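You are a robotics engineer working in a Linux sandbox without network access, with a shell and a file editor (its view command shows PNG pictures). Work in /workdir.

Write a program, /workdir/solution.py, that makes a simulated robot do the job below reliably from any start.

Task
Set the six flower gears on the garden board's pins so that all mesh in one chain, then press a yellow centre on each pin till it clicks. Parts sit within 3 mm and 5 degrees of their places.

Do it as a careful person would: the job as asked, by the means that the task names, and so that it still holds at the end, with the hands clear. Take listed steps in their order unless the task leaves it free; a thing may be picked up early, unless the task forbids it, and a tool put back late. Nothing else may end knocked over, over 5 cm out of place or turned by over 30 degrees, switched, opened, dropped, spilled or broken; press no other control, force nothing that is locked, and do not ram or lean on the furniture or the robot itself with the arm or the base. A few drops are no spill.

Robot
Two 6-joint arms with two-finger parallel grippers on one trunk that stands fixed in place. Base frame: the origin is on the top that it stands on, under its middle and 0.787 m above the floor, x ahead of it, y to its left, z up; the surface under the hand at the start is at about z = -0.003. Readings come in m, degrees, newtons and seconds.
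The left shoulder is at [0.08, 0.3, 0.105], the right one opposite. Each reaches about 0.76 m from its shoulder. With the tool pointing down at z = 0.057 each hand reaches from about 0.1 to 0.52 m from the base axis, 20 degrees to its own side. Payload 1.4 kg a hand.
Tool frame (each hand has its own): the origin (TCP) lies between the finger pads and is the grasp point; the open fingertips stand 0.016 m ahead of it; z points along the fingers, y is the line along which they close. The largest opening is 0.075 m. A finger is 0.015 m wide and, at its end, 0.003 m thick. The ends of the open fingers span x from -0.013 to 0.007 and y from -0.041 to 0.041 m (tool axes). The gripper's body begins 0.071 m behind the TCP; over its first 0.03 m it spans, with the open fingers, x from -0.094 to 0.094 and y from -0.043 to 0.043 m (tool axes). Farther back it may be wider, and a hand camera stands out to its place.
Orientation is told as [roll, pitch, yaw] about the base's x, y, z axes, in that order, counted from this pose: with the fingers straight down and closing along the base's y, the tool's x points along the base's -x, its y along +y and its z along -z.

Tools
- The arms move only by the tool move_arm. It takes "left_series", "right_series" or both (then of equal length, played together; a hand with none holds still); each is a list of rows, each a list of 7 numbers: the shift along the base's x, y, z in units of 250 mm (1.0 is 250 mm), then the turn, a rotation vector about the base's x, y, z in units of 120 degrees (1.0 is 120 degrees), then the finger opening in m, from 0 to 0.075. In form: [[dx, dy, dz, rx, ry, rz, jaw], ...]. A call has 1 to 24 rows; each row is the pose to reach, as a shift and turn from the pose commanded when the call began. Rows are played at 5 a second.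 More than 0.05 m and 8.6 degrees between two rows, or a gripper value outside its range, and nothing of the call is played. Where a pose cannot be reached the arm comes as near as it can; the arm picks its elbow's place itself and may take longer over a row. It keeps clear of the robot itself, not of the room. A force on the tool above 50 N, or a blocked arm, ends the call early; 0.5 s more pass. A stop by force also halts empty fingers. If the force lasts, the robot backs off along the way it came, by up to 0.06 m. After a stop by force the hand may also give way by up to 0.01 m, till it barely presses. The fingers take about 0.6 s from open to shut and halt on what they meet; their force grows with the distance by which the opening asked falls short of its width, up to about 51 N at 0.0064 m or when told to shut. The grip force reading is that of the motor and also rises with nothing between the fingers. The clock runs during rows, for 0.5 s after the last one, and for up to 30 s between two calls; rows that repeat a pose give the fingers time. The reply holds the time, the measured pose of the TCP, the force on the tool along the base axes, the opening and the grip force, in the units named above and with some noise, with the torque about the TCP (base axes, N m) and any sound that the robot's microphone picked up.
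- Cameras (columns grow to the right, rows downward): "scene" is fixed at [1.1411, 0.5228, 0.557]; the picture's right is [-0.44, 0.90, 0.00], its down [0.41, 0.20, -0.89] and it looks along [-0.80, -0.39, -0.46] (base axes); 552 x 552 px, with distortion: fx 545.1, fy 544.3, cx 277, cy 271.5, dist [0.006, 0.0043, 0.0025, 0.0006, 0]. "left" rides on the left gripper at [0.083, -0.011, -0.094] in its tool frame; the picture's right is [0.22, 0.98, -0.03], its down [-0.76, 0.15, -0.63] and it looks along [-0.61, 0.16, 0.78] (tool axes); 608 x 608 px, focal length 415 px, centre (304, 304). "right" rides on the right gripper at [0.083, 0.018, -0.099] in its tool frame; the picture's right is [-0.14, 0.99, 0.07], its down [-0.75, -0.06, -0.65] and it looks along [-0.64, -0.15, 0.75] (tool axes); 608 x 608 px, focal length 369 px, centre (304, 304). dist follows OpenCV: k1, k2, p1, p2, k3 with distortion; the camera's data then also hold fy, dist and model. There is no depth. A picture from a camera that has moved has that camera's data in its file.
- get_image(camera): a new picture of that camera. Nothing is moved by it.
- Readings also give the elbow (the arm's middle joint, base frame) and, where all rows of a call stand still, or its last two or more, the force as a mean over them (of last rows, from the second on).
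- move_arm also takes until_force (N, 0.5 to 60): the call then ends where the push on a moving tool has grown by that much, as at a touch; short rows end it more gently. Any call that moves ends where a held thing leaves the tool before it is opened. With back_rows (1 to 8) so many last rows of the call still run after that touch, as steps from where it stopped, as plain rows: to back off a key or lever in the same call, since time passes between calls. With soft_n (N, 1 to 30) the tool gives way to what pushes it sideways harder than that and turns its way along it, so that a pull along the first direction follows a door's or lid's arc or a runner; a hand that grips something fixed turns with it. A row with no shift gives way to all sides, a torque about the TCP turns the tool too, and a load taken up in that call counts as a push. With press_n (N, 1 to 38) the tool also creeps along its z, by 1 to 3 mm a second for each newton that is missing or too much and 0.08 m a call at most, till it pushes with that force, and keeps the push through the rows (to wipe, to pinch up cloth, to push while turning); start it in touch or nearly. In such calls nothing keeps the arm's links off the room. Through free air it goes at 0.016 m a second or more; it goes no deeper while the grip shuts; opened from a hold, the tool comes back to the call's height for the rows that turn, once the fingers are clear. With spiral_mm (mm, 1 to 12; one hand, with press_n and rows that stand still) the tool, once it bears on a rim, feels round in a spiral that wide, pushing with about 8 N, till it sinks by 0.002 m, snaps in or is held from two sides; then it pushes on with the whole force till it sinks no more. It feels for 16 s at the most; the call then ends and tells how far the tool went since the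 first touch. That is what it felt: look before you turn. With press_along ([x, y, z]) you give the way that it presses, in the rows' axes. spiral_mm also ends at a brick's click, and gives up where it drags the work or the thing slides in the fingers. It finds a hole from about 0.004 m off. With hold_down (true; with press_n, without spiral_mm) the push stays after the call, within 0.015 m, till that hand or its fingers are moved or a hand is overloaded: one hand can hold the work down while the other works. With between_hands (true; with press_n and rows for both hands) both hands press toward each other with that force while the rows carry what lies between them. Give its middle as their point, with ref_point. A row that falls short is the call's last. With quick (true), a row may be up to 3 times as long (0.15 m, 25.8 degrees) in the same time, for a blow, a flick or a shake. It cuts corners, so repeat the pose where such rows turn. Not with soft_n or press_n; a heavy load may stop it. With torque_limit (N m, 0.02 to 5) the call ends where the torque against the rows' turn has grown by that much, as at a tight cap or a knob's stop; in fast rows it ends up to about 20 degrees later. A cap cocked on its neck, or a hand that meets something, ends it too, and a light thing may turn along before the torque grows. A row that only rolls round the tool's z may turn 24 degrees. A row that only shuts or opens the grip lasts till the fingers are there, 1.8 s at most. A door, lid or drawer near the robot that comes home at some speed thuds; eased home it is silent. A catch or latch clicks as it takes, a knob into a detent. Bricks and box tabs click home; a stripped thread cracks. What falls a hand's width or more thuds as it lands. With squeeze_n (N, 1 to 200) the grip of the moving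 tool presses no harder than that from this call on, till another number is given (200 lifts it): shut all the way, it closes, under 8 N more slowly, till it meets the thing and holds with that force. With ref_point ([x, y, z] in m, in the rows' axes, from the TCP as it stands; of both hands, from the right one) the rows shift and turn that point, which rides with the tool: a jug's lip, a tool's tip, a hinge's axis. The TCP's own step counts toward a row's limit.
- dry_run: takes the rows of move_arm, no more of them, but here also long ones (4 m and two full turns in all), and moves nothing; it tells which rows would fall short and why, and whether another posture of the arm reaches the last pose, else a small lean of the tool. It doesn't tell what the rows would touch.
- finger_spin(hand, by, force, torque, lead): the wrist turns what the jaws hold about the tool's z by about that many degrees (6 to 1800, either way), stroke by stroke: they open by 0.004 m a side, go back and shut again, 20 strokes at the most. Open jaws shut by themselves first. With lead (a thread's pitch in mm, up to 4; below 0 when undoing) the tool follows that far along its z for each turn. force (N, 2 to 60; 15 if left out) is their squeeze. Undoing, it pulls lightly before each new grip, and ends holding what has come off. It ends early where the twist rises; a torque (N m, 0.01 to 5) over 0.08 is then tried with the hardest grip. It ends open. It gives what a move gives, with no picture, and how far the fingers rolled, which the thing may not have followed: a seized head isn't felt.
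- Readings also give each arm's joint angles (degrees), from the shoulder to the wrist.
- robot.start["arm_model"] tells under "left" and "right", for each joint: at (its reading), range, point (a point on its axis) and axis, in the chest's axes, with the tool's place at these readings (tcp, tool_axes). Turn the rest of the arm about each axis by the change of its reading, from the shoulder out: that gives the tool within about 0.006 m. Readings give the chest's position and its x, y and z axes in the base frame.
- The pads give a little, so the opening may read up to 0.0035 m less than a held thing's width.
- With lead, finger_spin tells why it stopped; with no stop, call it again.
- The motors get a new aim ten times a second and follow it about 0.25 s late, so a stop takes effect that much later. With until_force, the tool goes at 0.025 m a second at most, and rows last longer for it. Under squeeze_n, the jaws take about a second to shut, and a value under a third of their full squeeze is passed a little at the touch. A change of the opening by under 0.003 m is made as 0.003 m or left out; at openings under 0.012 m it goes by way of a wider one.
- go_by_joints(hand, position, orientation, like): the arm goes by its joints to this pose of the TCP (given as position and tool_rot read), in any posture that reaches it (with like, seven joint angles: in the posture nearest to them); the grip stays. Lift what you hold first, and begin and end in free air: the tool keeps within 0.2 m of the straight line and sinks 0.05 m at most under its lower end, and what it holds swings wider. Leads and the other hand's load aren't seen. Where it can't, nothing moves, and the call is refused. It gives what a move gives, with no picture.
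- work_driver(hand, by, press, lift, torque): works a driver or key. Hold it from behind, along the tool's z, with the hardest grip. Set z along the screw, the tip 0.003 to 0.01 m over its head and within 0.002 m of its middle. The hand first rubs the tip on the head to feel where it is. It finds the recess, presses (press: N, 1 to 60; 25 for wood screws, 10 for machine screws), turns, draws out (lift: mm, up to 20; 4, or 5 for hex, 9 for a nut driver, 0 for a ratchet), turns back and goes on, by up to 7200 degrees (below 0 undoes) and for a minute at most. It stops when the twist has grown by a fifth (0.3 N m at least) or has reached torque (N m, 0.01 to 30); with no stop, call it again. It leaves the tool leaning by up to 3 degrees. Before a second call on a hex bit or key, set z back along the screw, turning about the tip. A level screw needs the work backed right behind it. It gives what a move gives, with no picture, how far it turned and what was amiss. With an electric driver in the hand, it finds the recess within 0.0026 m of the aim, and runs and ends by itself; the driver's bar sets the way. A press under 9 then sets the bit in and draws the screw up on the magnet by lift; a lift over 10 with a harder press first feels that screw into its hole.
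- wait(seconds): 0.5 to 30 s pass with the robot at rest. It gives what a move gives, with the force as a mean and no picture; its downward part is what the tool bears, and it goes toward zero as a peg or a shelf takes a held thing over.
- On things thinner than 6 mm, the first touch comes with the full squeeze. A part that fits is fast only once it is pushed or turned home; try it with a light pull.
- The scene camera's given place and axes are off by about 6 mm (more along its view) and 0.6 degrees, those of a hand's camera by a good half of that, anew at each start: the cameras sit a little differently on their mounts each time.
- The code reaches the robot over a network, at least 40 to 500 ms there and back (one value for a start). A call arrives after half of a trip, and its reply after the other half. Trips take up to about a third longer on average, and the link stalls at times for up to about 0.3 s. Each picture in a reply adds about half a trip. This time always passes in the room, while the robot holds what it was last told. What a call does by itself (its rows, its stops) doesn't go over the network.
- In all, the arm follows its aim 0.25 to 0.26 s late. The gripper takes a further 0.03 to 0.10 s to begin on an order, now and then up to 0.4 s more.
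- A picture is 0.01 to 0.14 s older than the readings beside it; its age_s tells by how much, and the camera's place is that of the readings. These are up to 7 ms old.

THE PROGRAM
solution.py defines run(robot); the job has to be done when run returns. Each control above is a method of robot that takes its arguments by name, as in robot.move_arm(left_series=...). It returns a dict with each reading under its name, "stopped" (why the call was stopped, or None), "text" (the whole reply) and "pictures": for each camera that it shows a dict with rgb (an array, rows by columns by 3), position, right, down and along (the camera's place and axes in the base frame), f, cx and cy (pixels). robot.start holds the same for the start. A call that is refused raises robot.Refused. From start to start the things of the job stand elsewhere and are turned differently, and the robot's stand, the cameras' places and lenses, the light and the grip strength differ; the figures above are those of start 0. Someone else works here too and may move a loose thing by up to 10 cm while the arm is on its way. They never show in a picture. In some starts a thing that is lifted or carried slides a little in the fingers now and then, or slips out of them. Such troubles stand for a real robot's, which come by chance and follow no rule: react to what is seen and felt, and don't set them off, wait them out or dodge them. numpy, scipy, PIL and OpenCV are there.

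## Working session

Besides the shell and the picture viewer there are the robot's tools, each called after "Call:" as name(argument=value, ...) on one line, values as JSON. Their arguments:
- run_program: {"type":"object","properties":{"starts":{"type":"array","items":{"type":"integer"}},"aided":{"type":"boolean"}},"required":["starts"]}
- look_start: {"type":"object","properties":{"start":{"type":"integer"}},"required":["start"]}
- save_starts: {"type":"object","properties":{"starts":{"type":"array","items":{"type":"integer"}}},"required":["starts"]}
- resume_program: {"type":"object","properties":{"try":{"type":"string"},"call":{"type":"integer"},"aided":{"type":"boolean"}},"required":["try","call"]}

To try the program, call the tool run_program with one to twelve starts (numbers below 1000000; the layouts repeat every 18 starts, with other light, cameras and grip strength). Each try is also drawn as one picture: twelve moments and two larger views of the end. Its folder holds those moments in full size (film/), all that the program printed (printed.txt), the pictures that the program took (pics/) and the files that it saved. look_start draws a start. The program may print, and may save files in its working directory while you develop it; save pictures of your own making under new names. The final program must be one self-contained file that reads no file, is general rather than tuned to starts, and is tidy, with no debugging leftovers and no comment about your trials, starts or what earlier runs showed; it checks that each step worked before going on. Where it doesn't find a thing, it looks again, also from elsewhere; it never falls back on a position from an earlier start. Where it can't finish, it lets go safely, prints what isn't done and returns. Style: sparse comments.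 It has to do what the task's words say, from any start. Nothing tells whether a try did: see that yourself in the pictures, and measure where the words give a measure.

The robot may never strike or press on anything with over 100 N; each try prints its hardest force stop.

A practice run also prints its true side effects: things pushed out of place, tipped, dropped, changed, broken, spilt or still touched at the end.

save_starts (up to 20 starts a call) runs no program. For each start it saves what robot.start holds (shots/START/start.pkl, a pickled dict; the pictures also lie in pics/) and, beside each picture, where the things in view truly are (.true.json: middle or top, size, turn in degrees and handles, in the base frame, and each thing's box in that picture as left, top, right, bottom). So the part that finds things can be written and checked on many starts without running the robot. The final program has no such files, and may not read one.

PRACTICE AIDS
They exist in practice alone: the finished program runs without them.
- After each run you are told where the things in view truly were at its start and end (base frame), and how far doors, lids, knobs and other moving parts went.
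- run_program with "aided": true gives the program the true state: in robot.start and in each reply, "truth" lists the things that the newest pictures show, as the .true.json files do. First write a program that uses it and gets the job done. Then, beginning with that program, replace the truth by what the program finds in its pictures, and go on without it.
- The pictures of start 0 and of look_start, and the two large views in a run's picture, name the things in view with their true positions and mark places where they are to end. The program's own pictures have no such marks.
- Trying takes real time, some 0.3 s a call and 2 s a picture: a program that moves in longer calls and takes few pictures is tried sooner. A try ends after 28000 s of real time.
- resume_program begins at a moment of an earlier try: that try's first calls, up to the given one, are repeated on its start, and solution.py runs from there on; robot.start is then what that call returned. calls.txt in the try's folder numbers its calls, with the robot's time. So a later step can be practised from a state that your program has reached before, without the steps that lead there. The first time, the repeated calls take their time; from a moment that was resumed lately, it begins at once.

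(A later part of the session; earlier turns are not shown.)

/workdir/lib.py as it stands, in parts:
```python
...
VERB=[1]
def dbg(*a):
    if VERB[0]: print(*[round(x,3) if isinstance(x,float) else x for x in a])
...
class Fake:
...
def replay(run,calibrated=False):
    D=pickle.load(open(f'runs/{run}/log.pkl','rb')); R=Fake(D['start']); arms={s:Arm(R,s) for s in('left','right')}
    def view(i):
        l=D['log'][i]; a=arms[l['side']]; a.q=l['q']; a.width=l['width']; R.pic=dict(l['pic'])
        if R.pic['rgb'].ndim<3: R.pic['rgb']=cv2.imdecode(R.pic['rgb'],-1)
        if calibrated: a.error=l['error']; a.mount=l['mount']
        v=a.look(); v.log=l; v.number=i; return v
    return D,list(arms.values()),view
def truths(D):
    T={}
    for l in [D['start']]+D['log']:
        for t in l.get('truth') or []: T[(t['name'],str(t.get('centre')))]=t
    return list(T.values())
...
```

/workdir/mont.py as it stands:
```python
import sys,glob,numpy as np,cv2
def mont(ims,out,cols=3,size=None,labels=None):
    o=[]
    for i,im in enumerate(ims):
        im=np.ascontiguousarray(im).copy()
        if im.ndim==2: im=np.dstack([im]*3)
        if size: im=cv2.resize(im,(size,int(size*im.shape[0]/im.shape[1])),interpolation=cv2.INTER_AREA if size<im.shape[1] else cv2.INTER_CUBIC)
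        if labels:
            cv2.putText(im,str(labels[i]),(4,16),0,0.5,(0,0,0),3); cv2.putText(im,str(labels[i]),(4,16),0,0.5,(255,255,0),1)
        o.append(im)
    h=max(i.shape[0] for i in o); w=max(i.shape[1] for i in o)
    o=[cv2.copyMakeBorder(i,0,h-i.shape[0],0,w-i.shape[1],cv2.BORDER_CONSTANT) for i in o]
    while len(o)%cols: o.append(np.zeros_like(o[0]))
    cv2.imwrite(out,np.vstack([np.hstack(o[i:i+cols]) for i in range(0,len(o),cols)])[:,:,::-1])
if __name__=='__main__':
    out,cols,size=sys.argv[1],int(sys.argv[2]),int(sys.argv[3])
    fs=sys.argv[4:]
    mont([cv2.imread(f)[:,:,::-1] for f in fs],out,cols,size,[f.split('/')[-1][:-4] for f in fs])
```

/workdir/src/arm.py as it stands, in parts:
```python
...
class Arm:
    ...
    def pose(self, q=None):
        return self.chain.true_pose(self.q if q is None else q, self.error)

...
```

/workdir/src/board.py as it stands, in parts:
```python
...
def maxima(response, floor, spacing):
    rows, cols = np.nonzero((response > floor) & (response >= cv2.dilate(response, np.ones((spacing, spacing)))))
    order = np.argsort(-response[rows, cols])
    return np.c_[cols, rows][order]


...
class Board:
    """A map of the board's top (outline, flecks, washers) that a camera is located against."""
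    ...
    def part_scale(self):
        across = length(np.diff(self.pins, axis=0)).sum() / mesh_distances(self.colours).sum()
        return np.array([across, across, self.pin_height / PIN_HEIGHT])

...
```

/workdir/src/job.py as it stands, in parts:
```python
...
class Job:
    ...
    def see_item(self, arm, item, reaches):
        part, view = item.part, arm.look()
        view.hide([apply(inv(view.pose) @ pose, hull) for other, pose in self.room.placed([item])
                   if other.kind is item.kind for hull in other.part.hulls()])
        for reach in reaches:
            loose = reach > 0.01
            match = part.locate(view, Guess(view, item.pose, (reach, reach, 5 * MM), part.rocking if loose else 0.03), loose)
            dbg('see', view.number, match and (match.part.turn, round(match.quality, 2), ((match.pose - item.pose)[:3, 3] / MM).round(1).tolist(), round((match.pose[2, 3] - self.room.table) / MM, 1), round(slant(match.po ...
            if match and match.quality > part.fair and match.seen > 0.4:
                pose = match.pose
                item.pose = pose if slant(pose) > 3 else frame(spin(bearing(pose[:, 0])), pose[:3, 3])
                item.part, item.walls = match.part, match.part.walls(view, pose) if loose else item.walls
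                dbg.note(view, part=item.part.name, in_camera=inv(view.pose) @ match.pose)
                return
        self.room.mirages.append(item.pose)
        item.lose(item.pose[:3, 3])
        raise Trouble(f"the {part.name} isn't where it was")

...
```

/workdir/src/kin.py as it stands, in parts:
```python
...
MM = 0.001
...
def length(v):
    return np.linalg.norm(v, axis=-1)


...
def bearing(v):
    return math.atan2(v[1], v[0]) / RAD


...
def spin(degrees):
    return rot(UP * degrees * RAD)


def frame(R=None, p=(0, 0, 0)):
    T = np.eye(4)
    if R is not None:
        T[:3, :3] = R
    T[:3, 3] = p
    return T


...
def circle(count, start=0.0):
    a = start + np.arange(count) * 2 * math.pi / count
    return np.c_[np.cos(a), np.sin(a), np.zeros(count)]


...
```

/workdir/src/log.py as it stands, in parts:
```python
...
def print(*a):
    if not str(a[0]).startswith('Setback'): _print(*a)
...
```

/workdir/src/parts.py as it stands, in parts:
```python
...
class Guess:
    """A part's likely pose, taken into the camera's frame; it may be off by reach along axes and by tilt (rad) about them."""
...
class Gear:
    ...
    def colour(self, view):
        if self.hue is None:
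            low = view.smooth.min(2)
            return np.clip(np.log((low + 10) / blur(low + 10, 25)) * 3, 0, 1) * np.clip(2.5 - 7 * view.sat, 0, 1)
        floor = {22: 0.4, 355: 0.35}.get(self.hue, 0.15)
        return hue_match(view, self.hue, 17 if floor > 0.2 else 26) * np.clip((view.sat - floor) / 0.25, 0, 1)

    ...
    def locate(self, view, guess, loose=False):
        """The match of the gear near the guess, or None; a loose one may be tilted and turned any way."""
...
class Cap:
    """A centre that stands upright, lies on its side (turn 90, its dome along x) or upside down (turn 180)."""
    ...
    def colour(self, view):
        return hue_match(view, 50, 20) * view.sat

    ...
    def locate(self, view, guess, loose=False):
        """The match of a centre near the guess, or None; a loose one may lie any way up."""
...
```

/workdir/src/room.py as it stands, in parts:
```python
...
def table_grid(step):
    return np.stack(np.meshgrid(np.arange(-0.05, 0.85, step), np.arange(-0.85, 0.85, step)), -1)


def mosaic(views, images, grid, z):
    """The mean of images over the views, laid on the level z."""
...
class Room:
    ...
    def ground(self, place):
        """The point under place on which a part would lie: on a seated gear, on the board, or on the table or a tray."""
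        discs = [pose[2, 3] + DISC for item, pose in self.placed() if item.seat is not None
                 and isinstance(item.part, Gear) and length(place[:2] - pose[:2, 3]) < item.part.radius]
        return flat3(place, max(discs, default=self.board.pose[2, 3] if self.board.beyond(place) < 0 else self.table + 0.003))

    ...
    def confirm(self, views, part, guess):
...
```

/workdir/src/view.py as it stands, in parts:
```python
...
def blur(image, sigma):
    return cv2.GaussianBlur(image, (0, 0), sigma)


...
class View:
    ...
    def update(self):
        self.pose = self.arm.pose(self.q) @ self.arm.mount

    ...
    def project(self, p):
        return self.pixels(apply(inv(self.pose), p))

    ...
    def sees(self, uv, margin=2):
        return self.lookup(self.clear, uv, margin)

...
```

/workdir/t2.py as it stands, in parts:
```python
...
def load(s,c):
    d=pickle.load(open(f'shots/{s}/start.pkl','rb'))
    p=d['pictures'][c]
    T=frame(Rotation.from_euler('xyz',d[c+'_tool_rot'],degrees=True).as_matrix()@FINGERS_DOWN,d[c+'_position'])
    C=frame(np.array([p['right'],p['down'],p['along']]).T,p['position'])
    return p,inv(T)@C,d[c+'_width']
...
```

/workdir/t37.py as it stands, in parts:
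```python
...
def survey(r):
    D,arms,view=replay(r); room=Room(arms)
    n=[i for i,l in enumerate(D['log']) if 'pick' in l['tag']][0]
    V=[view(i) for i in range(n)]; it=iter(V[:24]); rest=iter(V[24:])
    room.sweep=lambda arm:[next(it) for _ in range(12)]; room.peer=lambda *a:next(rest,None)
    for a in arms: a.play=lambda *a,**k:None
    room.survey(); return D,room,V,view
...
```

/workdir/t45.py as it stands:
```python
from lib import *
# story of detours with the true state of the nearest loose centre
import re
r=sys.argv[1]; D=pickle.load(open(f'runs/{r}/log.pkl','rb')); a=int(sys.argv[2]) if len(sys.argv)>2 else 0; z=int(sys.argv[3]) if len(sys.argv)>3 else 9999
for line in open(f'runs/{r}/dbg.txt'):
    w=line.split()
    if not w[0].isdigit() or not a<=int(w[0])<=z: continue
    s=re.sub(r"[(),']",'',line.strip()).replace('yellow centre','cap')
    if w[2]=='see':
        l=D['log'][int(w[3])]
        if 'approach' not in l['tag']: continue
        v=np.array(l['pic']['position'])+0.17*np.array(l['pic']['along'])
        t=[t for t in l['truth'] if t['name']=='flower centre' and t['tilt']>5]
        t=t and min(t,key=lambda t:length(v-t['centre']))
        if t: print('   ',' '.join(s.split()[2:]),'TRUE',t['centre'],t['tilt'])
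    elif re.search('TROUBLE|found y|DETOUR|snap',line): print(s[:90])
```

```bash
cd /workdir && python t45.py 022_start4 | head -90; cat t26.py
```

```text
71 121 found cap [0.93 0 0.92 0 0.91 0 0.91 0 0.87 0 0.44 90 0.44 90 0.44 90]
230 414 press 18 snap [-0.3 -0.3 15.6]
245 436 TROUBLE DEV DROP
259 458 TROUBLE DEV DROP
    see 96 0 0.93 [-4.8 -0.4 5.8] 7.1 0.1 [] TRUE [0.292, 0.108, 0.024] 180
274 485 TROUBLE DEV DROP
    see 99 0 0.87 [-3.0 -1.9 7.2] 6.4 0.4 [] TRUE [0.292, 0.108, 0.024] 180
293 518 press 18 snap [-0.2 -0.8 14.1]
323 567 found cap [0.93 180 0.93 0 0.88 0 0.41 90 0.4 90 0.4 90 0.39 90 0.38 0]
350 616 found cap [0.93 0 0.93 180 0.92 0 0.51 90 0.49 90 0.46 90 0.44 90 0.41 90]
350 616 TROUBLE the cap is nowhere to be seen
    see 129 0 0.9 [-2.0 2.6 7.8] 7.7 0.1 [] TRUE [0.292, 0.108, 0.024] 180
369 660 press 18 snap [0.3 0.9 15.7]
    see 136 0 0.93 [-1.4 -0.3 -2.5] 25.1 0.3 [] TRUE [0.292, 0.108, 0.024] 180
385 689 TROUBLE DEV DROP
387 691 TROUBLE no hand can bring the cap to its pin
414 736 found cap [0.88 180 0.82 180 0.47 90 0.46 90 0.42 90 0.41 90 0.4 90 0.4 90]
441 787 found cap [0.88 180 0.73 180 0.49 90 0.47 90 0.47 90 0.45 90 0.44 0 0.42 90]
441 787 TROUBLE the cap is nowhere to be seen
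441 787 plan cap 180 left 0 0 -1 40 0 DETOUR 0 [0.301 0.234 -0.002]
    see 163 180 0.81 [2.1 -0.3 -2.3] 19.0 0.2 [] TRUE [0.292, 0.108, 0.024] 180
455 830 plan cap 180 right 0 75 -2 50 0 DETOUR 0 [0.306 -0.333 -0.002]
    see 166 180 0.91 [-3.2 -0.8 0.3] 21.6 0.2 [] TRUE [0.329, -0.032, 0.024] 180
496 904 found cap [0.97 180 0.45 90 0.44 0 0.42 90 0.41 90 0.39 90 0.38 90 0.36 90]
523 952 found cap [0.97 180 0.83 180 0.47 90 0.46 90 0.46 90 0.46 90 0.46 90 0.45 90]
523 952 TROUBLE the cap is nowhere to be seen
523 952 plan cap 180 right -20 7 8 52 2 DETOUR 75 [0.316 -0.16 0.027]
    see 193 180 0.88 [-3.2 0.2 0.8] 4.3 1.0 [] TRUE [0.305, -0.331, 0.005] 180
535 988 plan cap 180 left -20 16 11 53 2 DETOUR 75 [0.252 0.11 0.027]
    see 196 180 0.84 [-0.3 1.0 -2.6] 3.9 1.1 [] TRUE [0.301, 0.233, 0.005] 180
544 1008 TROUBLE something beside the cap is in the fingers way
545 1009 plan cap 180 left -25 15 1 138 2 DETOUR 75 [0.301 0.226 0.009]
    see 198 180 0.98 [-2.3 -2.0 8.7] 6.0 6.5 [] TRUE [0.301, 0.233, 0.005] 180
552 1021 TROUBLE something beside the cap is in the fingers way
553 1023 plan cap 180 left -25 15 1 207 2 DETOUR 75 [0.301 0.226 0.009]
    see 200 180 0.82 [-1.7 -1.0 4.2] 2.6 12.5 [] TRUE [0.301, 0.233, 0.005] 180
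594 1092 found cap [0.94 180 0.75 90 0.42 90 0.41 90 0.41 0 0.4 90 0.38 90 0.38 90]
621 1141 found cap [0.94 180 0.65 90 0.48 90 0.44 90 0.43 90 0.41 90 0.41 0 0.4 90]
621 1141 TROUBLE the cap is nowhere to be seen
621 1141 plan cap 180 left -25 15 7 50 2 DETOUR 75 [0.301 0.226 0.009]
    see 227 180 0.73 [0.6 0.5 1.2] 3.1 1.3 [] TRUE [0.298, 0.231, 0.005] 180
629 1166 TROUBLE something beside the cap is in the fingers way
630 1168 plan cap 180 left -25 16 5 123 2 DETOUR 75 [0.301 0.226 0.009]
    see 229 180 0.75 [-1.0 -0.2 2.5] 3.0 1.1 [] TRUE [0.298, 0.231, 0.005] 180
637 1179 TROUBLE something beside the cap is in the fingers way
638 1181 plan cap 180 left -25 15 7 190 2 DETOUR 75 [0.301 0.226 0.009]
    see 231 180 0.83 [-5.8 -0.8 2.5] 4.2 1.3 [] TRUE [0.293, 0.232, 0.005] 180
652 1207 TROUBLE no hand can bring the cap to its pin
679 1251 found cap [0.81 90 0.73 90 0.42 90 0.42 90 0.39 90 0.39 90 0.39 90 0.38 90]
706 1301 found cap [0.81 90 0.72 90 0.51 90 0.46 0 0.44 90 0.42 90 0.39 90 0.39 90]
706 1301 plan cap 90 left -25 -78 6 61 2 DETOUR 75 [0.302 0.223 0.006]
    see 258 90 0.86 [-1.5 1.6 3.2] 4.5 0.4 [] TRUE [0.297, 0.249, 0.008] 90
714 1327 TROUBLE something beside the cap is in the fingers way
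715 1329 plan cap 90 left -20 -76 8 133 2 DETOUR 75 [0.302 0.223 0.006]
    see 260 90 0.85 [-0.2 -0.2 0.9] 5.1 8.3 [] TRUE [0.297, 0.249, 0.008] 90
729 1353 TROUBLE no hand can bring the cap to its pin
730 1355 TROUBLE no hand can bring the cap to its pin
737 1374 found cap [0.49 90 0.43 90 0.33 0]
744 1393 found cap [0.39 90 0.34 90 0.33 0 0.3 0]
772 1439 found cap [0.65 90 0.52 90 0.44 90 0.42 90 0.35 90 0.35 90 0.35 90]
799 1486 found cap [0.93 0 0.52 0 0.51 90 0.49 90 0.43 90 0.4 90 0.39 90 0.39 90]
799 1486 TROUBLE the cap is nowhere to be seen
    see 291 0 0.88 [-2.0 2.9 5.2] 7.4 0.3 [] TRUE [0.325, -0.176, 0.026] 82
818 1525 press 18 snap [0.5 0.3 17.3]
821 1530 TROUBLE no hand can bring the cap to its pin
828 1548 found cap [0.5 90 0.45 90 0.37 90]
835 1567 found cap [0.37 90]
863 1614 found cap [0.66 90 0.56 90 0.51 90 0.43 90 0.4 90 0.34 0 0.33 0 0.32 90]
863 1614 plan cap 90 left -5 98 0 63 2 DETOUR 0 [0.301 0.234 -0.002]
    see 314 90 0.29 [-16.7 8.0 -6.0] -2.8 0.5 [] TRUE [0.325, -0.176, 0.026] 82
    see 314 90 0.26 [-16.8 7.9 -5.5] -2.3 0.5 [] TRUE [0.325, -0.176, 0.026] 82
866 1627 TROUBLE the cap isnt where it was
867 1629 plan cap 90 right -25 76 2 119 2 DETOUR 75 [0.311 -0.323 0.006]
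    see 315 90 0.7 [-5.2 -3.4 2.0] 26.5 2.1 [np.int64350] TRUE [0.325, -0.176, 0.026] 82
886 1672 found cap [0.38 90 0.34 90]
892 1692 found cap [0.38 90 0.31 0]
919 1737 found cap [0.41 90 0.4 90 0.39 90 0.38 90 0.37 90 0.33 90 0.32 90]
946 1784 found cap [0.91 0 0.52 90 0.5 90 0.5 90 0.48 0 0.46 90 0.41 90 0.4 90]
946 1784 TROUBLE the cap is nowhere to be seen
965 1825 press 18 snap [-0.5 -0.9 16.4]
974 1844 found cap [0.38 90 0.35 90]
980 1864 found cap [0.48 90 0.35 90 0.32 0 0.32 90 0.32 90]
1007 1910 found cap [0.44 90 0.41 90 0.4 90 0.4 90 0.39 90 0.35 90 0.33 90 0.31 90]
1034 1958 found cap [0.78 0 0.51 90 0.46 90 0.45 90 0.44 90 0.43 90 0.42 90 0.4 90]
1034 1958 TROUBLE no hand can bring the cap to its pin
1039 1979 found cap [0.82 0 0.46 90 0.46 90 0.37 0 0.35 0 0.32 0]
1057 2011 press 18 snap [-0.6 0.2 14.6]
from lib import *
from dump import things
PINS=flat3(np.array([[103,-34],[67,17],[28,-10],[-7,25],[-48,-12],[-98,30]])*MM)
dbg.note=lambda view,**k: view.log.update(k)
def mk(part,P):
    i=Item(part); i.pose=P; return i
def world(s):
    start=pickle.load(open(f'shots/{s}/start.pkl','rb')); job=Job(Fake(start)); room=job.room; T=things(s)
    t=[t for t in T if t['name']=='garden board'][0]; S=t['size'][0]/0.3; room.table=t['foot_top_z'][0]
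    b=room.board=Board(frame(spin(t['yaw']),[*t['centre'][:2],room.table+0.025]),S); b.pins=PINS*S; b.colours=('purple','pink','white','orange','blue','red')
    room.gears=[Gear(c,b.part_scale()) for c in b.colours]; room.cap=Cap(b.part_scale())
    for t in T:
        if 'size' not in t: continue
        n=t['name']; P=frame(spin(t.get('yaw',0)),[*t['centre'][:2],t['foot_top_z'][0]])
        if 'flower gear' in n: room.items.append(mk(room.gears[b.colours.index(n.split()[0])],P))
        elif n=='flower centre': room.items.append(mk(room.cap,P))
        elif t['size'][2]>0.06 and n!='garden board': room.clutter.append(solid(t['centre'],t['foot_top_z'][1]+0.02,0.01,np.array(t['size'][:2])/2,t['yaw']))
    return job
def tell(job,kind,pin):
    t=time.time()
    try: p=job.best_plan(kind,pin)
    except Trouble: return None,'FAIL(%.0fs)'%(time.time()-t)
    return p,'%s%d/%d'%(p.text[0][0],p.text[1],p.text[2])+('' if p.final else 'D%d(%.0fs)'%(slant(p.end)+.5,time.time()-t))
if __name__=='__main__':
  VERB[0]=0; rng=np.random.default_rng(0)
  for s in map(int,sys.argv[1:]):
    job=world(s); room=job.room; o=[]; t0=time.time()
    for pin,g in enumerate(room.gears):
        it=[i for i in room.items if i.part is g]
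        if not it: it=[mk(g,None)]; room.items+=it; o.append('?')
        else: o.append(tell(job,g,pin)[1]); room.vacated.append(it[0].pose[:3,3])
        it[0].seat=inv(room.board.pose)@job.target(it[0],pin).poses[0]; job.gears[pin]=it[0]
    o.append('|')
    caps=[i for i in room.items if i.part is room.cap]
    for pin in range(len(caps)-1):
        p,t=tell(job,room.cap,pin); o.append(t)
        if p: p.item.seat=inv(room.board.pose)@job.target(p.item,pin).poses[0]; job.caps[pin]=p.item
        else: break
    left=[i for i in caps if i.seat is None]; it=left[0]; room.items=[i for i in room.items if i not in left[1:]]
    for turn in (1,2):
        o.append('|')
        while True:
            xy=np.array([rng.uniform(.2,.58),rng.uniform(-.45,.55),room.table])
            if room.board.beyond(xy)>0.03: break
        it.part=room.cap.forms[turn]; it.pose=frame(spin(rng.uniform(0,360)),xy); o.append(str(xy[:2].round(2)))
        for k in range(5):
            P=it.pose; p,t=tell(job,room.cap,5); o.append(t)
            if not p: it.pose=P; o.append(str((P[:3,3].round(3),len(room.free_spots(it)),len(job.holds(it,0)))))
            if not p or p.final: break
            if slant(p.end)>30: it.part=room.cap.forms[it.part.turn//90-1]; it.pose=frame(spin(bearing(p.end[:,1])-90),flat3(p.end[:3,3],room.table+.005 if room.board.beyond(p.end[:3,3])>0 else room.board.pose[2,3]))
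            else: it.pose=p.end
    print(s,' '.join(o),'%.0fs'%(time.time()-t0),flush=True)
```

```bash
cd /workdir && cat t42.py; awk '$1>=535 && $1<=560' runs/022_start4/dbg.txt | cut -c1-160; python t42.py 022_start4 536 546 | cut -c1-220; cat crop.py show.py
```

```text
from lib import *
r=sys.argv[1]; D,arms,view=replay(r,True); a,b=int(sys.argv[2]),int(sys.argv[3])
ev=[(l['call'],'V',i,l) for i,l in enumerate(D['log'])]+[(m['call'],'M',i,m) for i,m in enumerate(D['moves'])]
A={x.side:x for x in arms}
for s in A: A[s].error=[l for l in D['log'] if l['side']==s][-1]['error']
for c,k,i,l in sorted(ev,key=lambda e:e[0]):
    if a<=c<=b:
        T=A[l['side']].pose(l['q'])
        if k=='M': print(c,'M',l['tag'].split('/')[-2:],(T[:3,3]/MM).round(1),'z',T[:3,2].round(3),'aim',(A[l['side']].pose(l['aim'])[:3,3]/MM).round(0),l['load'][:3],l['reply'].get('heard') or '',l['reply'][l['side']+'_width'])
        else:
            t=[t for t in l['truth'] or [] if t['name']=='flower centre']; t=min(t,key=lambda t:length(np.array(t['centre'])-T[:3,3])) if t else {}
            print(c,'V',i,t.get('centre'),t.get('tilt'),t.get('foot_top_z'),'grip',None if l['grip'] is None else (l['grip'][:3,3]/MM).round(1))
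535 988 plan yellow centre 180 ('left', -20, 16, 11) 53 2 ('DETOUR', 75, [0.252, 0.11, 0.027])
539 1000 see 196 (180, (0.84), [-0.3, 1.0, -2.6], (3.9), 1.1, [])
541 1003 see 197 (180, (0.73), [2.8, 3.0, -6.6], (-2.7), 5.1, [])
542 1006 down [2.1, -1.2, 8.0]
543 1007 down [2.0, -1.3, 7.2]
544 1008 TROUBLE something beside the yellow centre is in the fingers' way
545 1009 plan yellow centre 180 ('left', -25, 15, 1) 138 2 ('DETOUR', 75, [0.301, 0.226, 0.009])
547 1014 see 198 (180, (0.98), [-2.3, -2.0, 8.7], (6.0), 6.5, [])
549 1017 see 199 (180, (0.76), [2.8, 3.8, -7.6], (-1.6), 10.5, [])
550 1019 down [0.9, -0.4, 8.9]
551 1020 down [1.0, -0.8, 7.4]
552 1021 TROUBLE something beside the yellow centre is in the fingers' way
553 1023 plan yellow centre 180 ('left', -25, 15, 1) 207 2 ('DETOUR', 75, [0.301, 0.226, 0.009])
555 1026 see 200 (180, (0.82), [-1.7, -1.0, 4.2], (2.6), 12.5, [])
557 1030 see 201 (180, (0.66), [3.3, 3.0, -4.5], (-1.9), 17.8, [])
558 1032 down [0.5, -2.5, 9.2]
559 1033 down [1.3, -2.3, 8.0]
537 M ['travel', 'travel'] [ 306.6 -402.9  252.3] z [ 0.33 -0.15 -0.93] aim [ 304. -403.  256.] [ 0.1  0.2 -0.7]  0.0346
538 M ['travel', 'travel'] [319.3 232.9  65.8] z [-0.34 -0.01 -0.94] aim [321. 232.  66.] [-0.2  0.1  0. ]  0.0342
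539 V 196 [0.301, 0.233, 0.005] 180 [-0.003, 0.014] grip [-2.3  0.2 18.1]
540 M ['pick', 'settle'] [311.1 231.7  39.3] z [-0.34 -0.   -0.94] aim [311. 232.  37.] [ 0.2 -1.4  0.4]  0.0342
541 V 197 [0.301, 0.233, 0.005] 180 [-0.003, 0.014] grip [-2.3  0.2 18.1]
542 M ['pick', 'glide'] [306.9 232.8  17.5] z [-0.3   0.05 -0.95] aim [304. 235.   8.] [3.4 1.3 8.9]  0.034
543 M ['mount', 'pick'] [306.8 232.7  16.8] z [-0.27  0.06 -0.96] aim [302. 236.   0.] [ 4.1  0.5 11.5]  0.034
544 M ['mount', 'pick'] [307.1 232.4  15.8] z [-0.27  0.06 -0.96] aim [299. 237.  -7.] [ 4.5  0.5 14.8]  0.034
545 M ['withdraw', 'glide'] [304.9 232.2  36.8] z [-0.29  0.06 -0.96] aim [307. 232.  41.] [ 0.1  0.7 -1. ]  0.0342
546 M ['travel', 'travel'] [323.8 232.1  58.5] z [-0.37  0.07 -0.93] aim [324. 231.  56.] [-0.9  0.4  0.4]  0.0342
from lib import *
# crop.py run i j k ... : crops round the fingertips
ims=[];names=[]
for a in sys.argv[1:]:
    if '_' in a: D=pickle.load(open(f'runs/{a}/log.pkl','rb'))
    else:
        l=D['log'][int(a)]; im=cv2.imdecode(l['pic']['rgb'],-1); p=apply(inv(l['mount']),[0,0,0.025]); u,v=(l['pic']['f']*p[:2]/p[2]+304).astype(int)
        ims.append(cv2.resize(im[v-100:v+70,u-85:u+85],None,fx=2,fy=2,interpolation=cv2.INTER_CUBIC)); names.append(a)
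mont(ims,'v/a.png',min(len(ims),4),None,names)
from lib import *
# show.py run i j k ... [run i j] : montage of logged pictures
ims=[];names=[]
for a in sys.argv[1:]:
    if '_' in a: D=pickle.load(open(f'runs/{a}/log.pkl','rb'))
    else: ims.append(cv2.imdecode(D['log'][int(a)]['pic']['rgb'],-1)); names.append(a)
mont(ims,'v/a.png',min(len(ims),3 if len(ims)!=4 else 2),None,names)
```

```bash
cd /workdir && python crop.py 022_start4 196 197 198 199 227 228 258 259
```

```text
(no output)
```

View /workdir/v/a.png

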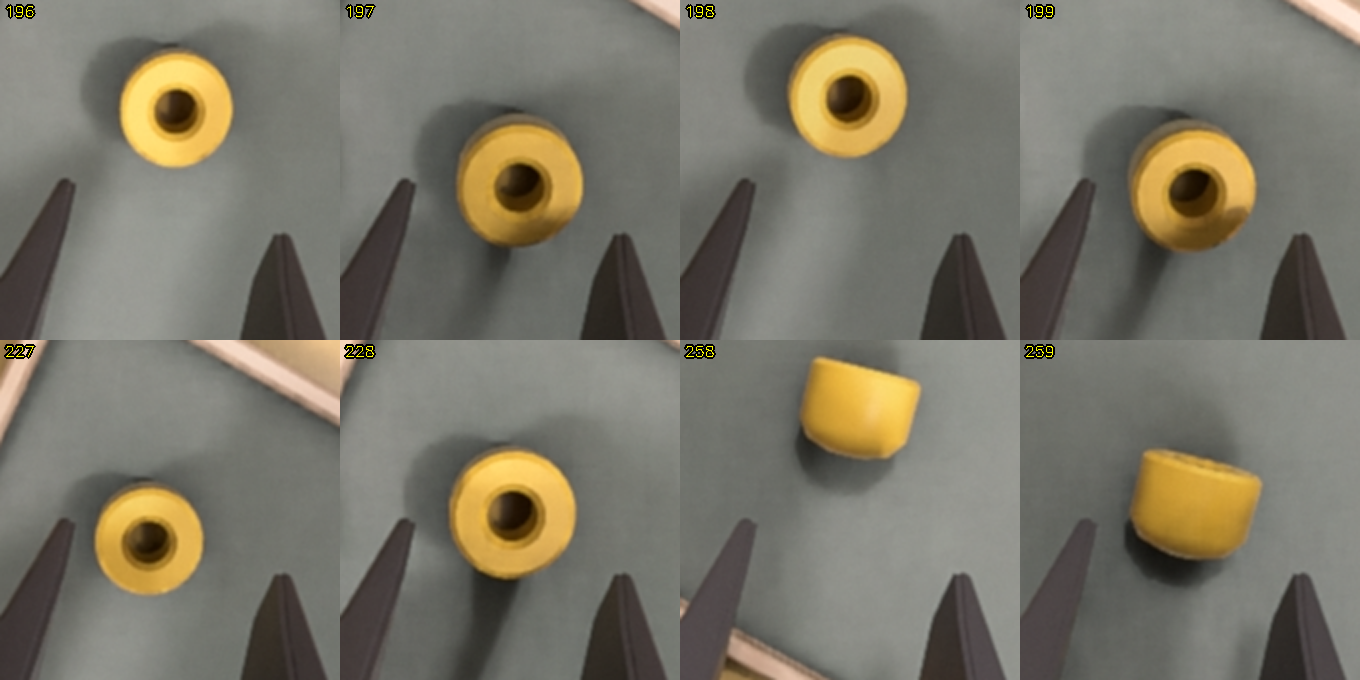

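```bash
cd /workdir && cat lib.py; cat t34.py | head -30
```

```text
import pickle,glob,os,time,sys
from mont import mont
VERB=[1]
def dbg(*a):
    if VERB[0]: print(*[round(x,3) if isinstance(x,float) else x for x in a])
for _n in ('kin','view','board','parts','arm','room','job'):
    if os.path.exists(f'/workdir/src/{_n}.py'): exec(compile(open(f'/workdir/src/{_n}.py').read(),f'src/{_n}.py','exec'))
np.set_printoptions(precision=2,suppress=True,linewidth=170)
def probe(run):
    D=pickle.load(open(f'runs/{run}/log.pkl','rb')); L=D['log']; M={}
    for l in L:
        if l['tag']=='scene': continue
        if l['tag']=='start':
            v=View(l['pic'])
            m0=inv(l['T'])@v.pose; m,ok=find_mount(v,m0,l['width']); M[l['side']]=(m0,m)
            assert ok<1.2
        l['M']=M[l['side']]
    return L
def mkview(l):
    v=View(l['pic']); m0,m=l['M']
    v.tool=v.pose@inv(m0); v.pose=v.tool@m; v.mount=m
    v.clear=~grow(v.cover([apply(inv(m),h) for h in gripper_hulls(l['width'])]),3)
    return v
def outline(im,mask,col=(255,0,0)):
    cs,_=cv2.findContours(mask.astype('uint8'),cv2.RETR_LIST,cv2.CHAIN_APPROX_NONE); cv2.drawContours(im,cs,-1,col,1); return im
class Fake:
    class Refused(Exception): pass
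    def __init__(s,start): s.start=start
    def get_image(s,camera): return {'pictures':{camera:s.pic}}
def replay(run,calibrated=False):
    D=pickle.load(open(f'runs/{run}/log.pkl','rb')); R=Fake(D['start']); arms={s:Arm(R,s) for s in('left','right')}
    def view(i):
        l=D['log'][i]; a=arms[l['side']]; a.q=l['q']; a.width=l['width']; R.pic=dict(l['pic'])
        if R.pic['rgb'].ndim<3: R.pic['rgb']=cv2.imdecode(R.pic['rgb'],-1)
        if calibrated: a.error=l['error']; a.mount=l['mount']
        v=a.look(); v.log=l; v.number=i; return v
    return D,list(arms.values()),view
def truths(D):
    T={}
    for l in [D['start']]+D['log']:
        for t in l.get('truth') or []: T[(t['name'],str(t.get('centre')))]=t
    return list(T.values())
View.rgb=property(lambda s:np.frombuffer(s.raw[0],np.uint8).reshape(s.raw[1]).copy())
dbg.note=lambda *a,**k:None
from lib import *
# re-run see_grip/see_board on logged views
dbg.note=lambda *a,**k:None
def rebuild(r,upto):
    D,arms,view=replay(r,True); b=Board(frame(),1); vars(b).update(D['board'])
    job=Job.__new__(Job); job.arms=arms; job.room=room=Room(arms); job.gears={}; job.caps={}; room.board=b; job.load=None
    room.gears=[Gear(c,b.part_scale()) for c in b.colours]; room.cap=Cap(b.part_scale()); P={p.name:p for p in room.gears+[room.cap]}
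    room.table=b.pose[2,3]-BOARD_HEIGHT*b.pin_height/PIN_HEIGHT
    for l in D['log'][:upto+1]:
        if l.get('released'):
            it=Item(P[l.get('done') or l['part']]); it.seat=l['seat']; room.items.append(it)
            if 'gear' in l['part']: job.gears[room.gears.index(it.part)]=it
    v=view(upto); l=v.log; v.arm.held=P.get(l['held']); v.arm.grip=l['grip']
    for k in range(upto,-1,-1):
        if 'camera' in D['log'][k]:
            b.pose=view(k).pose@inv(D['log'][k]['camera']); break
    return job,view(upto)
if __name__=='__main__':
  for a in sys.argv[1:]:
    if '_' in a: r=a; continue
    job,v=rebuild(r,int(a)); t=time.time()
    try:
        if v.arm.held: job.see_grip(v.arm,v)
        job.see_board(v.arm,v)
    except Trouble as e: print(e)
    print(a,'%.2fs'%(time.time()-t))
```

```bash
cd /workdir && cat > t46.py <<'EOF'
from lib import *
import re
# z of cap looks against the truth, from dbg.txt
rows=[]
for r in sys.argv[1:]:
    r=os.path.basename(r); D=pickle.load(open(f'runs/{r}/log.pkl','rb'))
    tb=[t for t in truths(D) if t['name']=='garden board'][0]['foot_top_z'][0]
    for line in open(f'runs/{r}/dbg.txt'):
        w=re.sub(r"[(),'\[\]]",'',line).split()
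        if len(w)<9 or w[2]!='see': continue
        l=D['log'][int(w[3])]
        if l.get('part')!='yellow centre': continue
        try: turn,q,dx,dy,dz,z,sl=map(float,w[4:11])
        except: continue
        P=l['pic']; p=np.array(P['position'])+np.array([P['right'],P['down'],P['along']]).T@l['in_camera'][:3,3]
        t=min([t for t in l['truth'] if t['name']=='flower centre'],key=lambda t:length(p-t['centre']))
        rows.append((turn,'pick' in l['tag'],z-(t['foot_top_z'][0]-tb)*1000,q,sl))
R=np.array(rows)
for turn in (0,90,180):
    for k in (0,1):
        m=(R[:,0]==turn)&(R[:,1]==k); print(turn,k,m.sum(),'dz',np.percentile(R[m,2],[0,10,50,90,100]),'slant',np.percentile(R[m,4],[50,90,100]))
EOF
python t46.py runs/021* runs/022*
```

```text
0 0 83 dz [-1.3  -0.08  1.7   4.38  6.8 ] slant [0.3 0.7 8.6]
0 1 71 dz [-0.9 -0.6  0.9  3.1  5. ] slant [0.8 1.9 3.4]
90 0 19 dz [-0.2   0.16  4.    9.26 10.8 ] slant [1.6 4.4 8.3]
90 1 12 dz [0.9  1.83 3.35 7.57 7.7 ] slant [3.75 6.75 8.4 ]
180 0 64 dz [-24.4   -2.47  -0.9    0.97   1.9 ] slant [ 0.5   5.26 12.5 ]
180 1 47 dz [-24.4   -6.06  -1.     0.34   1.7 ] slant [ 0.8   6.28 17.8 ]
```

```bash
cd /workdir && cat > t47.py <<'EOF'
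from lib import *
import re
# refit of cap looks, level guess at the true height
rows=[]; VERB[0]=0
for r in sys.argv[1:]:
    r=os.path.basename(r); D,arms,view=replay(r,True); b=Board(frame(),1); vars(b).update(D['board']); cap=Cap(b.part_scale())
    tb=[t for t in truths(D) if t['name']=='garden board'][0]['foot_top_z'][0]
    for line in open(f'runs/{r}/dbg.txt'):
        w=re.sub(r"[(),'\[\]]",'',line).split()
        if len(w)<9 or w[2]!='see': continue
        l=D['log'][int(w[3])]
        if l.get('part')!='yellow centre': continue
        try: turn,q,dx,dy,dz,z,sl=map(float,w[4:11])
        except: continue
        v=view(int(w[3])); P=v.pose@l['in_camera']
        t=min([t for t in l['truth'] if t['name']=='flower centre'],key=lambda t:length(P[:3,3]-t['centre']))
        e=z-(t['foot_top_z'][0]-tb)*1000
        if abs(e)>15 or abs(t['tilt']-turn)>10: continue
        G=frame(spin(bearing(P[:,0])),P[:3,3]); ray=P[:3,3]-v.pose[:3,3]; G[:3,3]-=ray/ray[2]*e*MM
        part=cap.forms[int(turn)//90]; o=[]
        for rock in (0.03,0.0005):
            m=part.locate(v,Guess(v,G,(5*MM,)*3,rock)); o+=[(m.pose-G)[2,3]/MM,m.quality] if m else [99,0]
        rows.append((turn,'pick' in l['tag'],e,*o))
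        if abs(o[2])>4.5: print(r,w[3],turn,np.round(o,2))
R=np.array(rows)
for turn in (0,90,180):
    for k in (0,1):
        m=(R[:,0]==turn)&(R[:,1]==k); print(turn,k,m.sum(),*[np.percentile(R[m,c],[0,10,50,90,100]).round(1 if c%2 else 2) for c in (3,5,4,6)])
EOF
python t47.py runs/021* runs/022*
```

```text
021_start13 196 90.0 [6.97 0.92 6.98 0.92]
021_start13 197 90.0 [7.14 0.85 8.69 0.68]
021_start13 200 90.0 [3.32 0.9  5.77 0.64]
021_start13 201 90.0 [3.37 0.9  6.9  0.61]
021_start13 202 90.0 [3.01 0.89 4.77 0.79]
021_start4 230 90.0 [7.06 0.83 9.29 0.72]
021_start4 231 90.0 [6.79 0.86 6.83 0.85]
022_start13 124 180.0 [-5.03  0.71 -7.82  0.62]
022_start13 127 180.0 [-7.42  0.75 -9.71  0.68]
022_start13 148 90.0 [7.37 0.86 9.98 0.64]
022_start13 149 90.0 [ 7.99  0.89 11.55  0.65]
022_start13 150 90.0 [ 7.4   0.88 10.79  0.62]
022_start13 177 90.0 [ 7.22  0.85 10.47  0.61]
022_start13 178 90.0 [6.41 0.92 6.75 0.92]
022_start16 124 90.0 [5.67 0.89 9.34 0.6 ]
022_start16 125 90.0 [6.91 0.86 9.4  0.6 ]
022_start4 197 180.0 [-7.7   0.74 -9.89  0.63]
022_start4 228 180.0 [-4.42  0.74 -4.82  0.67]
022_start4 232 180.0 [-5.83  0.72 -5.81  0.68]
022_start4 315 90.0 [1.9  0.75 6.44 0.6 ]
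022_start4 316 90.0 [2.59 0.79 5.84 0.52]
0 0 72 [-1.2 -0.1  1.4  2.9  3.7] [-1.2 -0.1  1.5  2.9  3.7] [0.68 0.83 0.91 0.94 0.96] [0.69 0.82 0.9  0.94 0.96]
0 1 66 [-0.9 -0.6  0.8  2.3  3.1] [-1.  -0.5  0.7  2.3  3.1] [0.54 0.69 0.83 0.9  0.93] [0.52 0.69 0.82 0.9  0.92]
90 0 16 [0.8 1.4 3.3 7.3 8. ] [ 0.6  1.5  6.1 10.2 11.6] [0.71 0.76 0.86 0.91 0.92] [0.6  0.6  0.71 0.87 0.92]
90 1 12 [0.8 2.2 2.8 7.1 7.4] [ 0.7  1.8  5.3  9.3 10.8] [0.76 0.79 0.86 0.89 0.92] [0.52 0.53 0.72 0.87 0.92]
180 0 64 [-7.4 -2.5 -0.8  1.1  2.2] [-9.7 -2.5 -0.9  0.8  2.1] [0.75 0.85 1.   1.07 1.08] [0.63 0.76 0.99 1.06 1.08]
180 1 47 [-7.7 -3.3 -0.9  0.1  1.3] [-9.9 -3.4 -0.9  0.2  1.7] [0.66 0.73 0.93 1.02 1.05] [0.56 0.67 0.93 1.02 1.05]
```

```bash
cd /workdir && python dump.py 4 | grep -i centre | cut -c1-150; head -14 runs/022_start4/dbg.txt | cut -c1-200; cat t37.py; for r in runs/02*; do echo $r $(grep -m1 'found yellow' $r/dbg.txt | tr -d '(),' | cut -c25-100); done
```

```text
71 121 calibrate 17 0.603
71 121 calibrate 17 0.612
71 121 pins ('purple', 'pink', 'white', 'orange', 'blue', 'red') 0.151 28 1.058 [1.057, 1.057, 0.976]
71 121 found purple gear [(0.76, 0)]
71 121 found pink gear [(0.71, 0)]
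71 121 found white gear [(0.86, 0)]
71 121 found orange gear [(0.68, 0)]
71 121 found blue gear [(0.76, 0)]
71 121 found red gear [(0.72, 0)]
71 121 found yellow centre [(0.93, 0), (0.92, 0), (0.91, 0), (0.91, 0), (0.87, 0), (0.44, 90), (0.44, 90), (0.44, 90)]
71 121 clutter [[0.4, -0.79, 0.21, 0.08, 0.06], [0.42, -0.64, 0.17, 0.02, 0.07], [0.79, -0.63, 0.14, 0.0, 0.0], [0.83, -0.49, 0.16, 0.08, 0.01], [0.74, -0.29, 0.2, 0.02, 0.04], [0.84, -0.26, 0.12, 0.0
71 121 plan purple gear 0 ('left', 0, 0, 16) 9 2 
74 158 see 30 (0, (0.9), [0.6, -0.3, 4.9], (6.9), 0.2, [])
76 161 see 31 (0, (0.9), [0.2, -1.1, -0.0], (6.9), 0.1, [])
from lib import *
import resource
dbg.note=lambda *a,**k:None
def survey(r):
    D,arms,view=replay(r); room=Room(arms)
    n=[i for i,l in enumerate(D['log']) if 'pick' in l['tag']][0]
    V=[view(i) for i in range(n)]; it=iter(V[:24]); rest=iter(V[24:])
    room.sweep=lambda arm:[next(it) for _ in range(12)]; room.peer=lambda *a:next(rest,None)
    for a in arms: a.play=lambda *a,**k:None
    room.survey(); return D,room,V,view
if __name__=='__main__':
  for r in sys.argv[1:]:
    t=time.process_time(); D,room,V,view=survey(r)
    print([i.pose[:3,3].round(3).tolist() for i in room.items[6:] if i.pose is not None],'cpu',time.process_time()-t,'MB',resource.getrusage(0).ru_maxrss/1e3)
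runs/020_start11 re [0.93 0.91 0.9 0.86 0.65 0.62 0.33 0.31]
runs/020_start12 re [0.98 0.97 0.97 0.92 0.91 0.9]
runs/020_start14 re [0.98 0.96 0.94 0.85 0.82 0.81]
runs/020_start3 re [0.97 0.97 0.97 0.95 0.91 0.85 0.33]
runs/020_start6 re [0.97 0.96 0.95 0.95 0.94 0.72]
runs/020_start7 re [0.96 0.96 0.96 0.95 0.94 0.89 0.46 0.43]
runs/020_start8 re [0.95 0.93 0.91 0.91 0.89 0.86]
runs/020_start9 re [0.98 0.98 0.98 0.98 0.97 0.96 0.38 0.37]
runs/021_start13 re [0.97 0 0.97 0 0.96 0 0.96 0 0.93 0 0.9 0 0.65 90 0.52 90]
runs/021_start15 re [0.97 0 0.96 0 0.95 0 0.94 0 0.9 0 0.88 0 0.39 90]
runs/021_start16 re [0.97 0 0.97 0 0.92 0 0.91 0 0.86 0 0.73 0 0.5 90 0.5 90]
runs/021_start4 re [0.94 0 0.91 0 0.9 0 0.88 0 0.86 0 0.74 0 0.49 90 0.45 90]
runs/022_start13 re [0.98 0 0.96 0 0.96 0 0.96 0 0.95 0 0.92 0 0.47 90 0.45 90]
runs/022_start15 re [0.97 0 0.96 0 0.96 0 0.95 0 0.88 0 0.87 0]
runs/022_start16 re [0.97 0 0.97 0 0.94 0 0.87 0 0.86 0 0.79 0 0.51 90 0.48 90]
runs/022_start4 re [0.93 0 0.92 0 0.91 0 0.91 0 0.87 0 0.44 90 0.44 90 0.44 90]
```

```bash
cd /workdir && python dump.py 4 | cut -c1-150; cat > t48.py <<'EOF'
from t37 import *
r=sys.argv[1]; VERB[0]=0
D,room,V,view=survey(r)
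T=[t for t in pickle.load(open(f'runs/{r}/log.pkl','rb'))['start']['truth'] if t['name']=='flower centre']
T={str(t['centre']):t for l in D['log'][:len(V)] for t in l['truth'] if t['name']=='flower centre'}.values()
ims=[];names=[]
for t in T:
    c=np.array(t['centre']); d=min(length((i.pose[:3,3]-c)[:2]) for i in room.items[6:] if i.pose is not None)
    m=room.confirm(V,room.cap,frame(None,room.ground(c))); print(c,round(d,3),m and (m.quality,m.part.turn))
    if d>0.015:
        for v in V:
            uv=v.project(c)
            if v.sees(uv,0):
                im=cv2.getRectSubPix(v.rgb,(100,100),tuple(map(float,uv))); ims.append(cv2.resize(im,None,fx=3,fy=3)); names.append(str(v.number))
                g=frame(None,room.ground(c)); m=room.cap.locate(v,Guess(v,g,(0.016,0.016,0.004),0.01),True); print(v.number,length(v.pose[:3,3]-c).round(2),m and (m.quality,m.part.turn))
if ims: mont(ims,'v/a.png',4,None,names)
EOF
python t48.py 022_start4
```

```text
--- 4 [0.8542 0.6338 0.3831] 579.3 [(428.3, False), (407.1, False)] [0.3982, 0.2958, 0.108] [0.3978, -0.2962, 0.1315] 0.0 -0.3
   garden board [0.296, -0.028, 0.021] [0.318, 0.18, 0.057] 79.0 [-0.008, 0.049]
   red(0.21,-0.36,d94) blu(0.30,0.23,d62) ora(0.35,0.35,d72) whi(0.21,-0.23,d51) pin(0.30,-0.33,d66) pur(0.46,0.32,d83) c(0.23,-0.47) c(0.30,-0.27) c(
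[ 0.23 -0.47  0.  ] 0.215 (np.float64(0.769318097133686), 0)
12 0.42 (np.float64(0.7502146766978751), 0)
13 0.41 (np.float64(0.788421517569497), 0)
14 0.42 (np.float64(0.7333401824056377), 0)
15 0.46 (np.float64(0.7689495832999813), 0)
23 0.46 (np.float64(0.6950784449567552), 0)
28 0.84 (np.float64(0.5918102645124389), 90)
[ 0.3  -0.27  0.01] 0.003 (np.float64(0.91936717968076), 0)
[ 0.35 -0.29  0.01] 0.004 (np.float64(0.9141053158718386), 0)
[0.4  0.26 0.01] 0.005 (np.float64(0.9076119008140053), 0)
[0.36 0.19 0.01] 0.003 (np.float64(0.9328024034211692), 0)
[0.45 0.18 0.01] 0.001 (np.float64(0.8712909399085682), 0)
```

View /workdir/v/a.png

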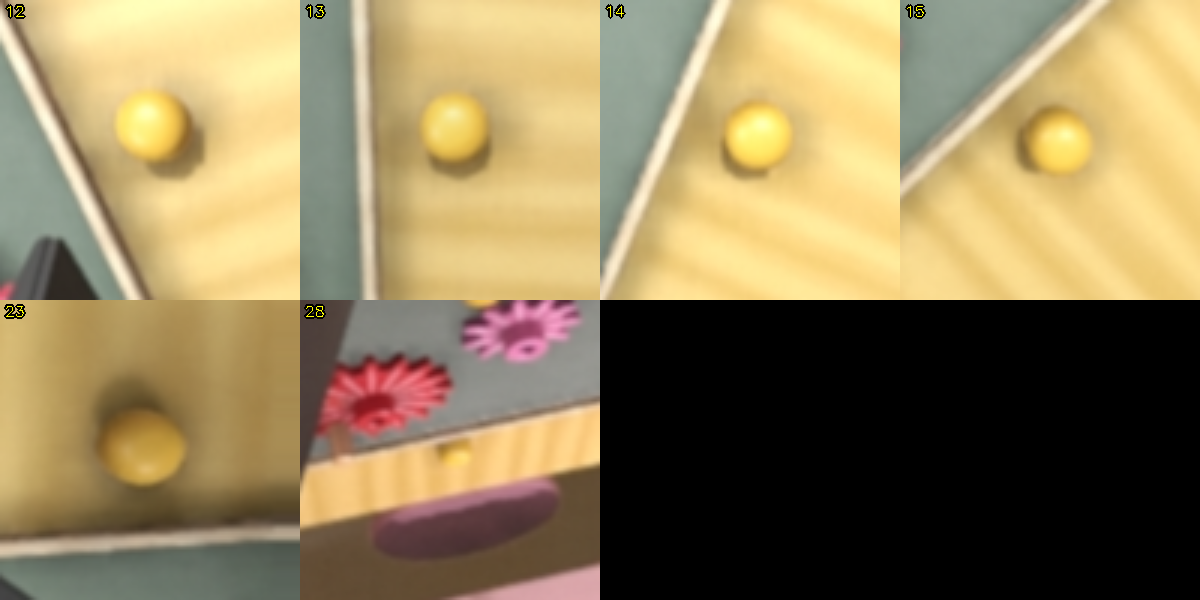

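```bash
cd /workdir && grep -n "def maxima" -A8 src/board.py; ls runs | awk -F_ '$1>=16' | tr '\n' ' '; cat > t49.py <<'EOF'
from t37 import *
VERB[0]=0
class Stop(Exception): pass
for r in sys.argv[1:]:
    r=os.path.basename(r)
    def find(self,views,parts):
        grid=table_grid(0.003)
        G['m']=mosaic(views,(np.dstack([p.colour(v) for p in parts]) for v in views),grid,self.table+0.014); G['parts']=[(p.name,p.radius) for p in parts]
        G['rgb']=mosaic(views,(v.smooth for v in views),grid,self.table+0.014)
        G['T']=list({(t['name'],str(np.round(t['centre'],2))):t for v in views for t in v.log['truth'] if 'flower' in t['name']}.values())
        raise Stop
    Room.find=find; G={}
    try: survey(r)
    except Stop: pickle.dump(G,open(f'v/mos_{r}.pkl','wb'))
    except Exception as e: print(r,e)
EOF
time (python t49.py runs/020* runs/021* & python t49.py runs/019* runs/022*; wait)
```

```text
53:def maxima(response, floor, spacing):
54-    rows, cols = np.nonzero((response > floor) & (response >= cv2.dilate(response, np.ones((spacing, spacing)))))
55-    order = np.argsort(-response[rows, cols])
56-    return np.c_[cols, rows][order]
57-
58-
59-def mesh_distances(colours):
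60-    teeth = np.array([GEARS[colour][0] for colour in colours])
61-    return (teeth[1:] + teeth[:-1]) * MODULE / 2
016_start0 016_start4 017_start0 017_start4 018_start0 018_start2 018_start4 018_start5 019_start1 019_start10 019_start11 019_start3 019_start6 019_start7 019_start8 019_start9 020_start11 020_start12 020_start14 020_start3 020_start6 020_start7 020_start8 020_start9 021_start13 021_start15 021_start16 021_start4 022_start13 022_start15 022_start16 022_start4 019_start9 [Errno 2] No such file or directory: 'runs/019_start9/log.pkl'
real	2m37.760s
user	4m53.754s
sys	0m1.945s
```

```bash
cd /workdir && cat > t50.py <<'EOF'
from lib import *
grid=table_grid(0.003)
def dog(c,s): return blur(c,s/2)-blur(c,1.3*s)
def dirmin(c,s,k=1.6):
    sm=blur(c,s/3); o=[]
    for w in np.round(circle(8)[:4,:2]*k*s).astype(int): o.append(np.roll(sm,w,(0,1))+np.roll(sm,-w,(0,1)))
    return sm-np.max(o,0)/2
for f in sorted(glob.glob('v/mos_*')):
    G=pickle.load(open(f,'rb')); out=[]
    for fn,fl in ((dog,0.02),(dirmin,0.01)):
        rk=[];vals=[]
        for k,(n,r) in enumerate(G['parts']):
            b=fn(G['m'][...,k],r/0.003); M=maxima(b,fl,7); P=grid[M[:,1],M[:,0]]; o=[]
            for t in G['T']:
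                if t['name'].split()[0]==n.split()[0] or (k==6 and t['name']=='flower centre'):
                    d=np.nonzero(length(P-t['centre'][:2])<0.016)[0]; o.append(int(d[0]) if len(d) else 99)
                    if k==6 and len(d): vals.append(b[M[d[0],1],M[d[0],0]])
            rk.append(max(o))
        out.append((rk,round(float(min(vals)),2),len(M)))
    print(f[6:-4],*out)
EOF
python t50.py | tr -d ','
```

```text
019_start1 ([0 0 1 0 0 0 7] 0.15 430) ([0 0 0 0 0 0 5] 0.2 619)
019_start10 ([0 0 0 0 0 0 5] 0.33 137) ([0 0 0 0 0 0 5] 0.37 251)
019_start11 ([0 0 0 0 0 0 5] 0.25 157) ([0 0 0 0 0 0 5] 0.34 277)
019_start3 ([0 0 1 0 0 0 5] 0.21 388) ([0 0 0 0 0 0 5] 0.25 585)
019_start6 ([0 0 0 0 0 0 5] 0.31 38) ([0 0 0 0 0 0 5] 0.42 96)
019_start7 ([0 0 0 0 0 0 5] 0.28 197) ([0 0 0 0 0 0 5] 0.34 342)
019_start8 ([0 0 0 0 0 0 5] 0.29 264) ([0 0 0 0 0 0 5] 0.34 474)
020_start11 ([0 0 0 0 0 0 5] 0.25 158) ([0 0 0 0 0 0 5] 0.34 280)
020_start12 ([0 0 0 0 0 0 5] 0.36 199) ([0 0 0 0 0 0 5] 0.43 352)
020_start14 ([0 0 0 0 0 0 5] 0.29 191) ([0 0 0 0 0 0 5] 0.31 431)
020_start3 ([0 0 1 0 0 0 5] 0.21 376) ([0 0 0 0 0 0 5] 0.25 589)
020_start6 ([0 0 0 0 0 0 5] 0.3 35) ([0 0 0 0 0 0 5] 0.42 89)
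020_start7 ([0 0 0 0 0 0 5] 0.28 198) ([0 0 0 0 0 0 5] 0.35 336)
020_start8 ([0 0 0 0 0 0 5] 0.3 257) ([0 0 0 0 0 0 5] 0.35 472)
020_start9 ([0 0 0 0 0 0 5] 0.29 310) ([0 0 0 0 0 0 5] 0.4 565)
021_start13 ([0 0 0 0 0 0 5] 0.27 293) ([0 0 0 0 0 0 5] 0.39 504)
021_start15 ([0 0 0 0 0 0 5] 0.29 268) ([0 0 0 0 0 0 5] 0.37 478)
021_start16 ([0 0 1 0 0 0 5] 0.29 248) ([0 0 0 0 0 0 5] 0.39 392)
021_start4 ([0 0 2 0 0 0 22] 0.09 346) ([0 0 1 0 0 0 9] 0.12 788)
022_start13 ([0 0 0 0 0 0 5] 0.27 281) ([0 0 0 0 0 0 5] 0.4 501)
022_start15 ([0 0 0 0 0 0 5] 0.29 271) ([0 0 0 0 0 0 5] 0.37 479)
022_start16 ([0 0 1 0 0 0 5] 0.29 229) ([0 0 0 0 0 0 5] 0.39 390)
022_start4 ([0 0 2 0 0 0 25] 0.09 362) ([0 0 0 0 0 0 9] 0.11 795)
```

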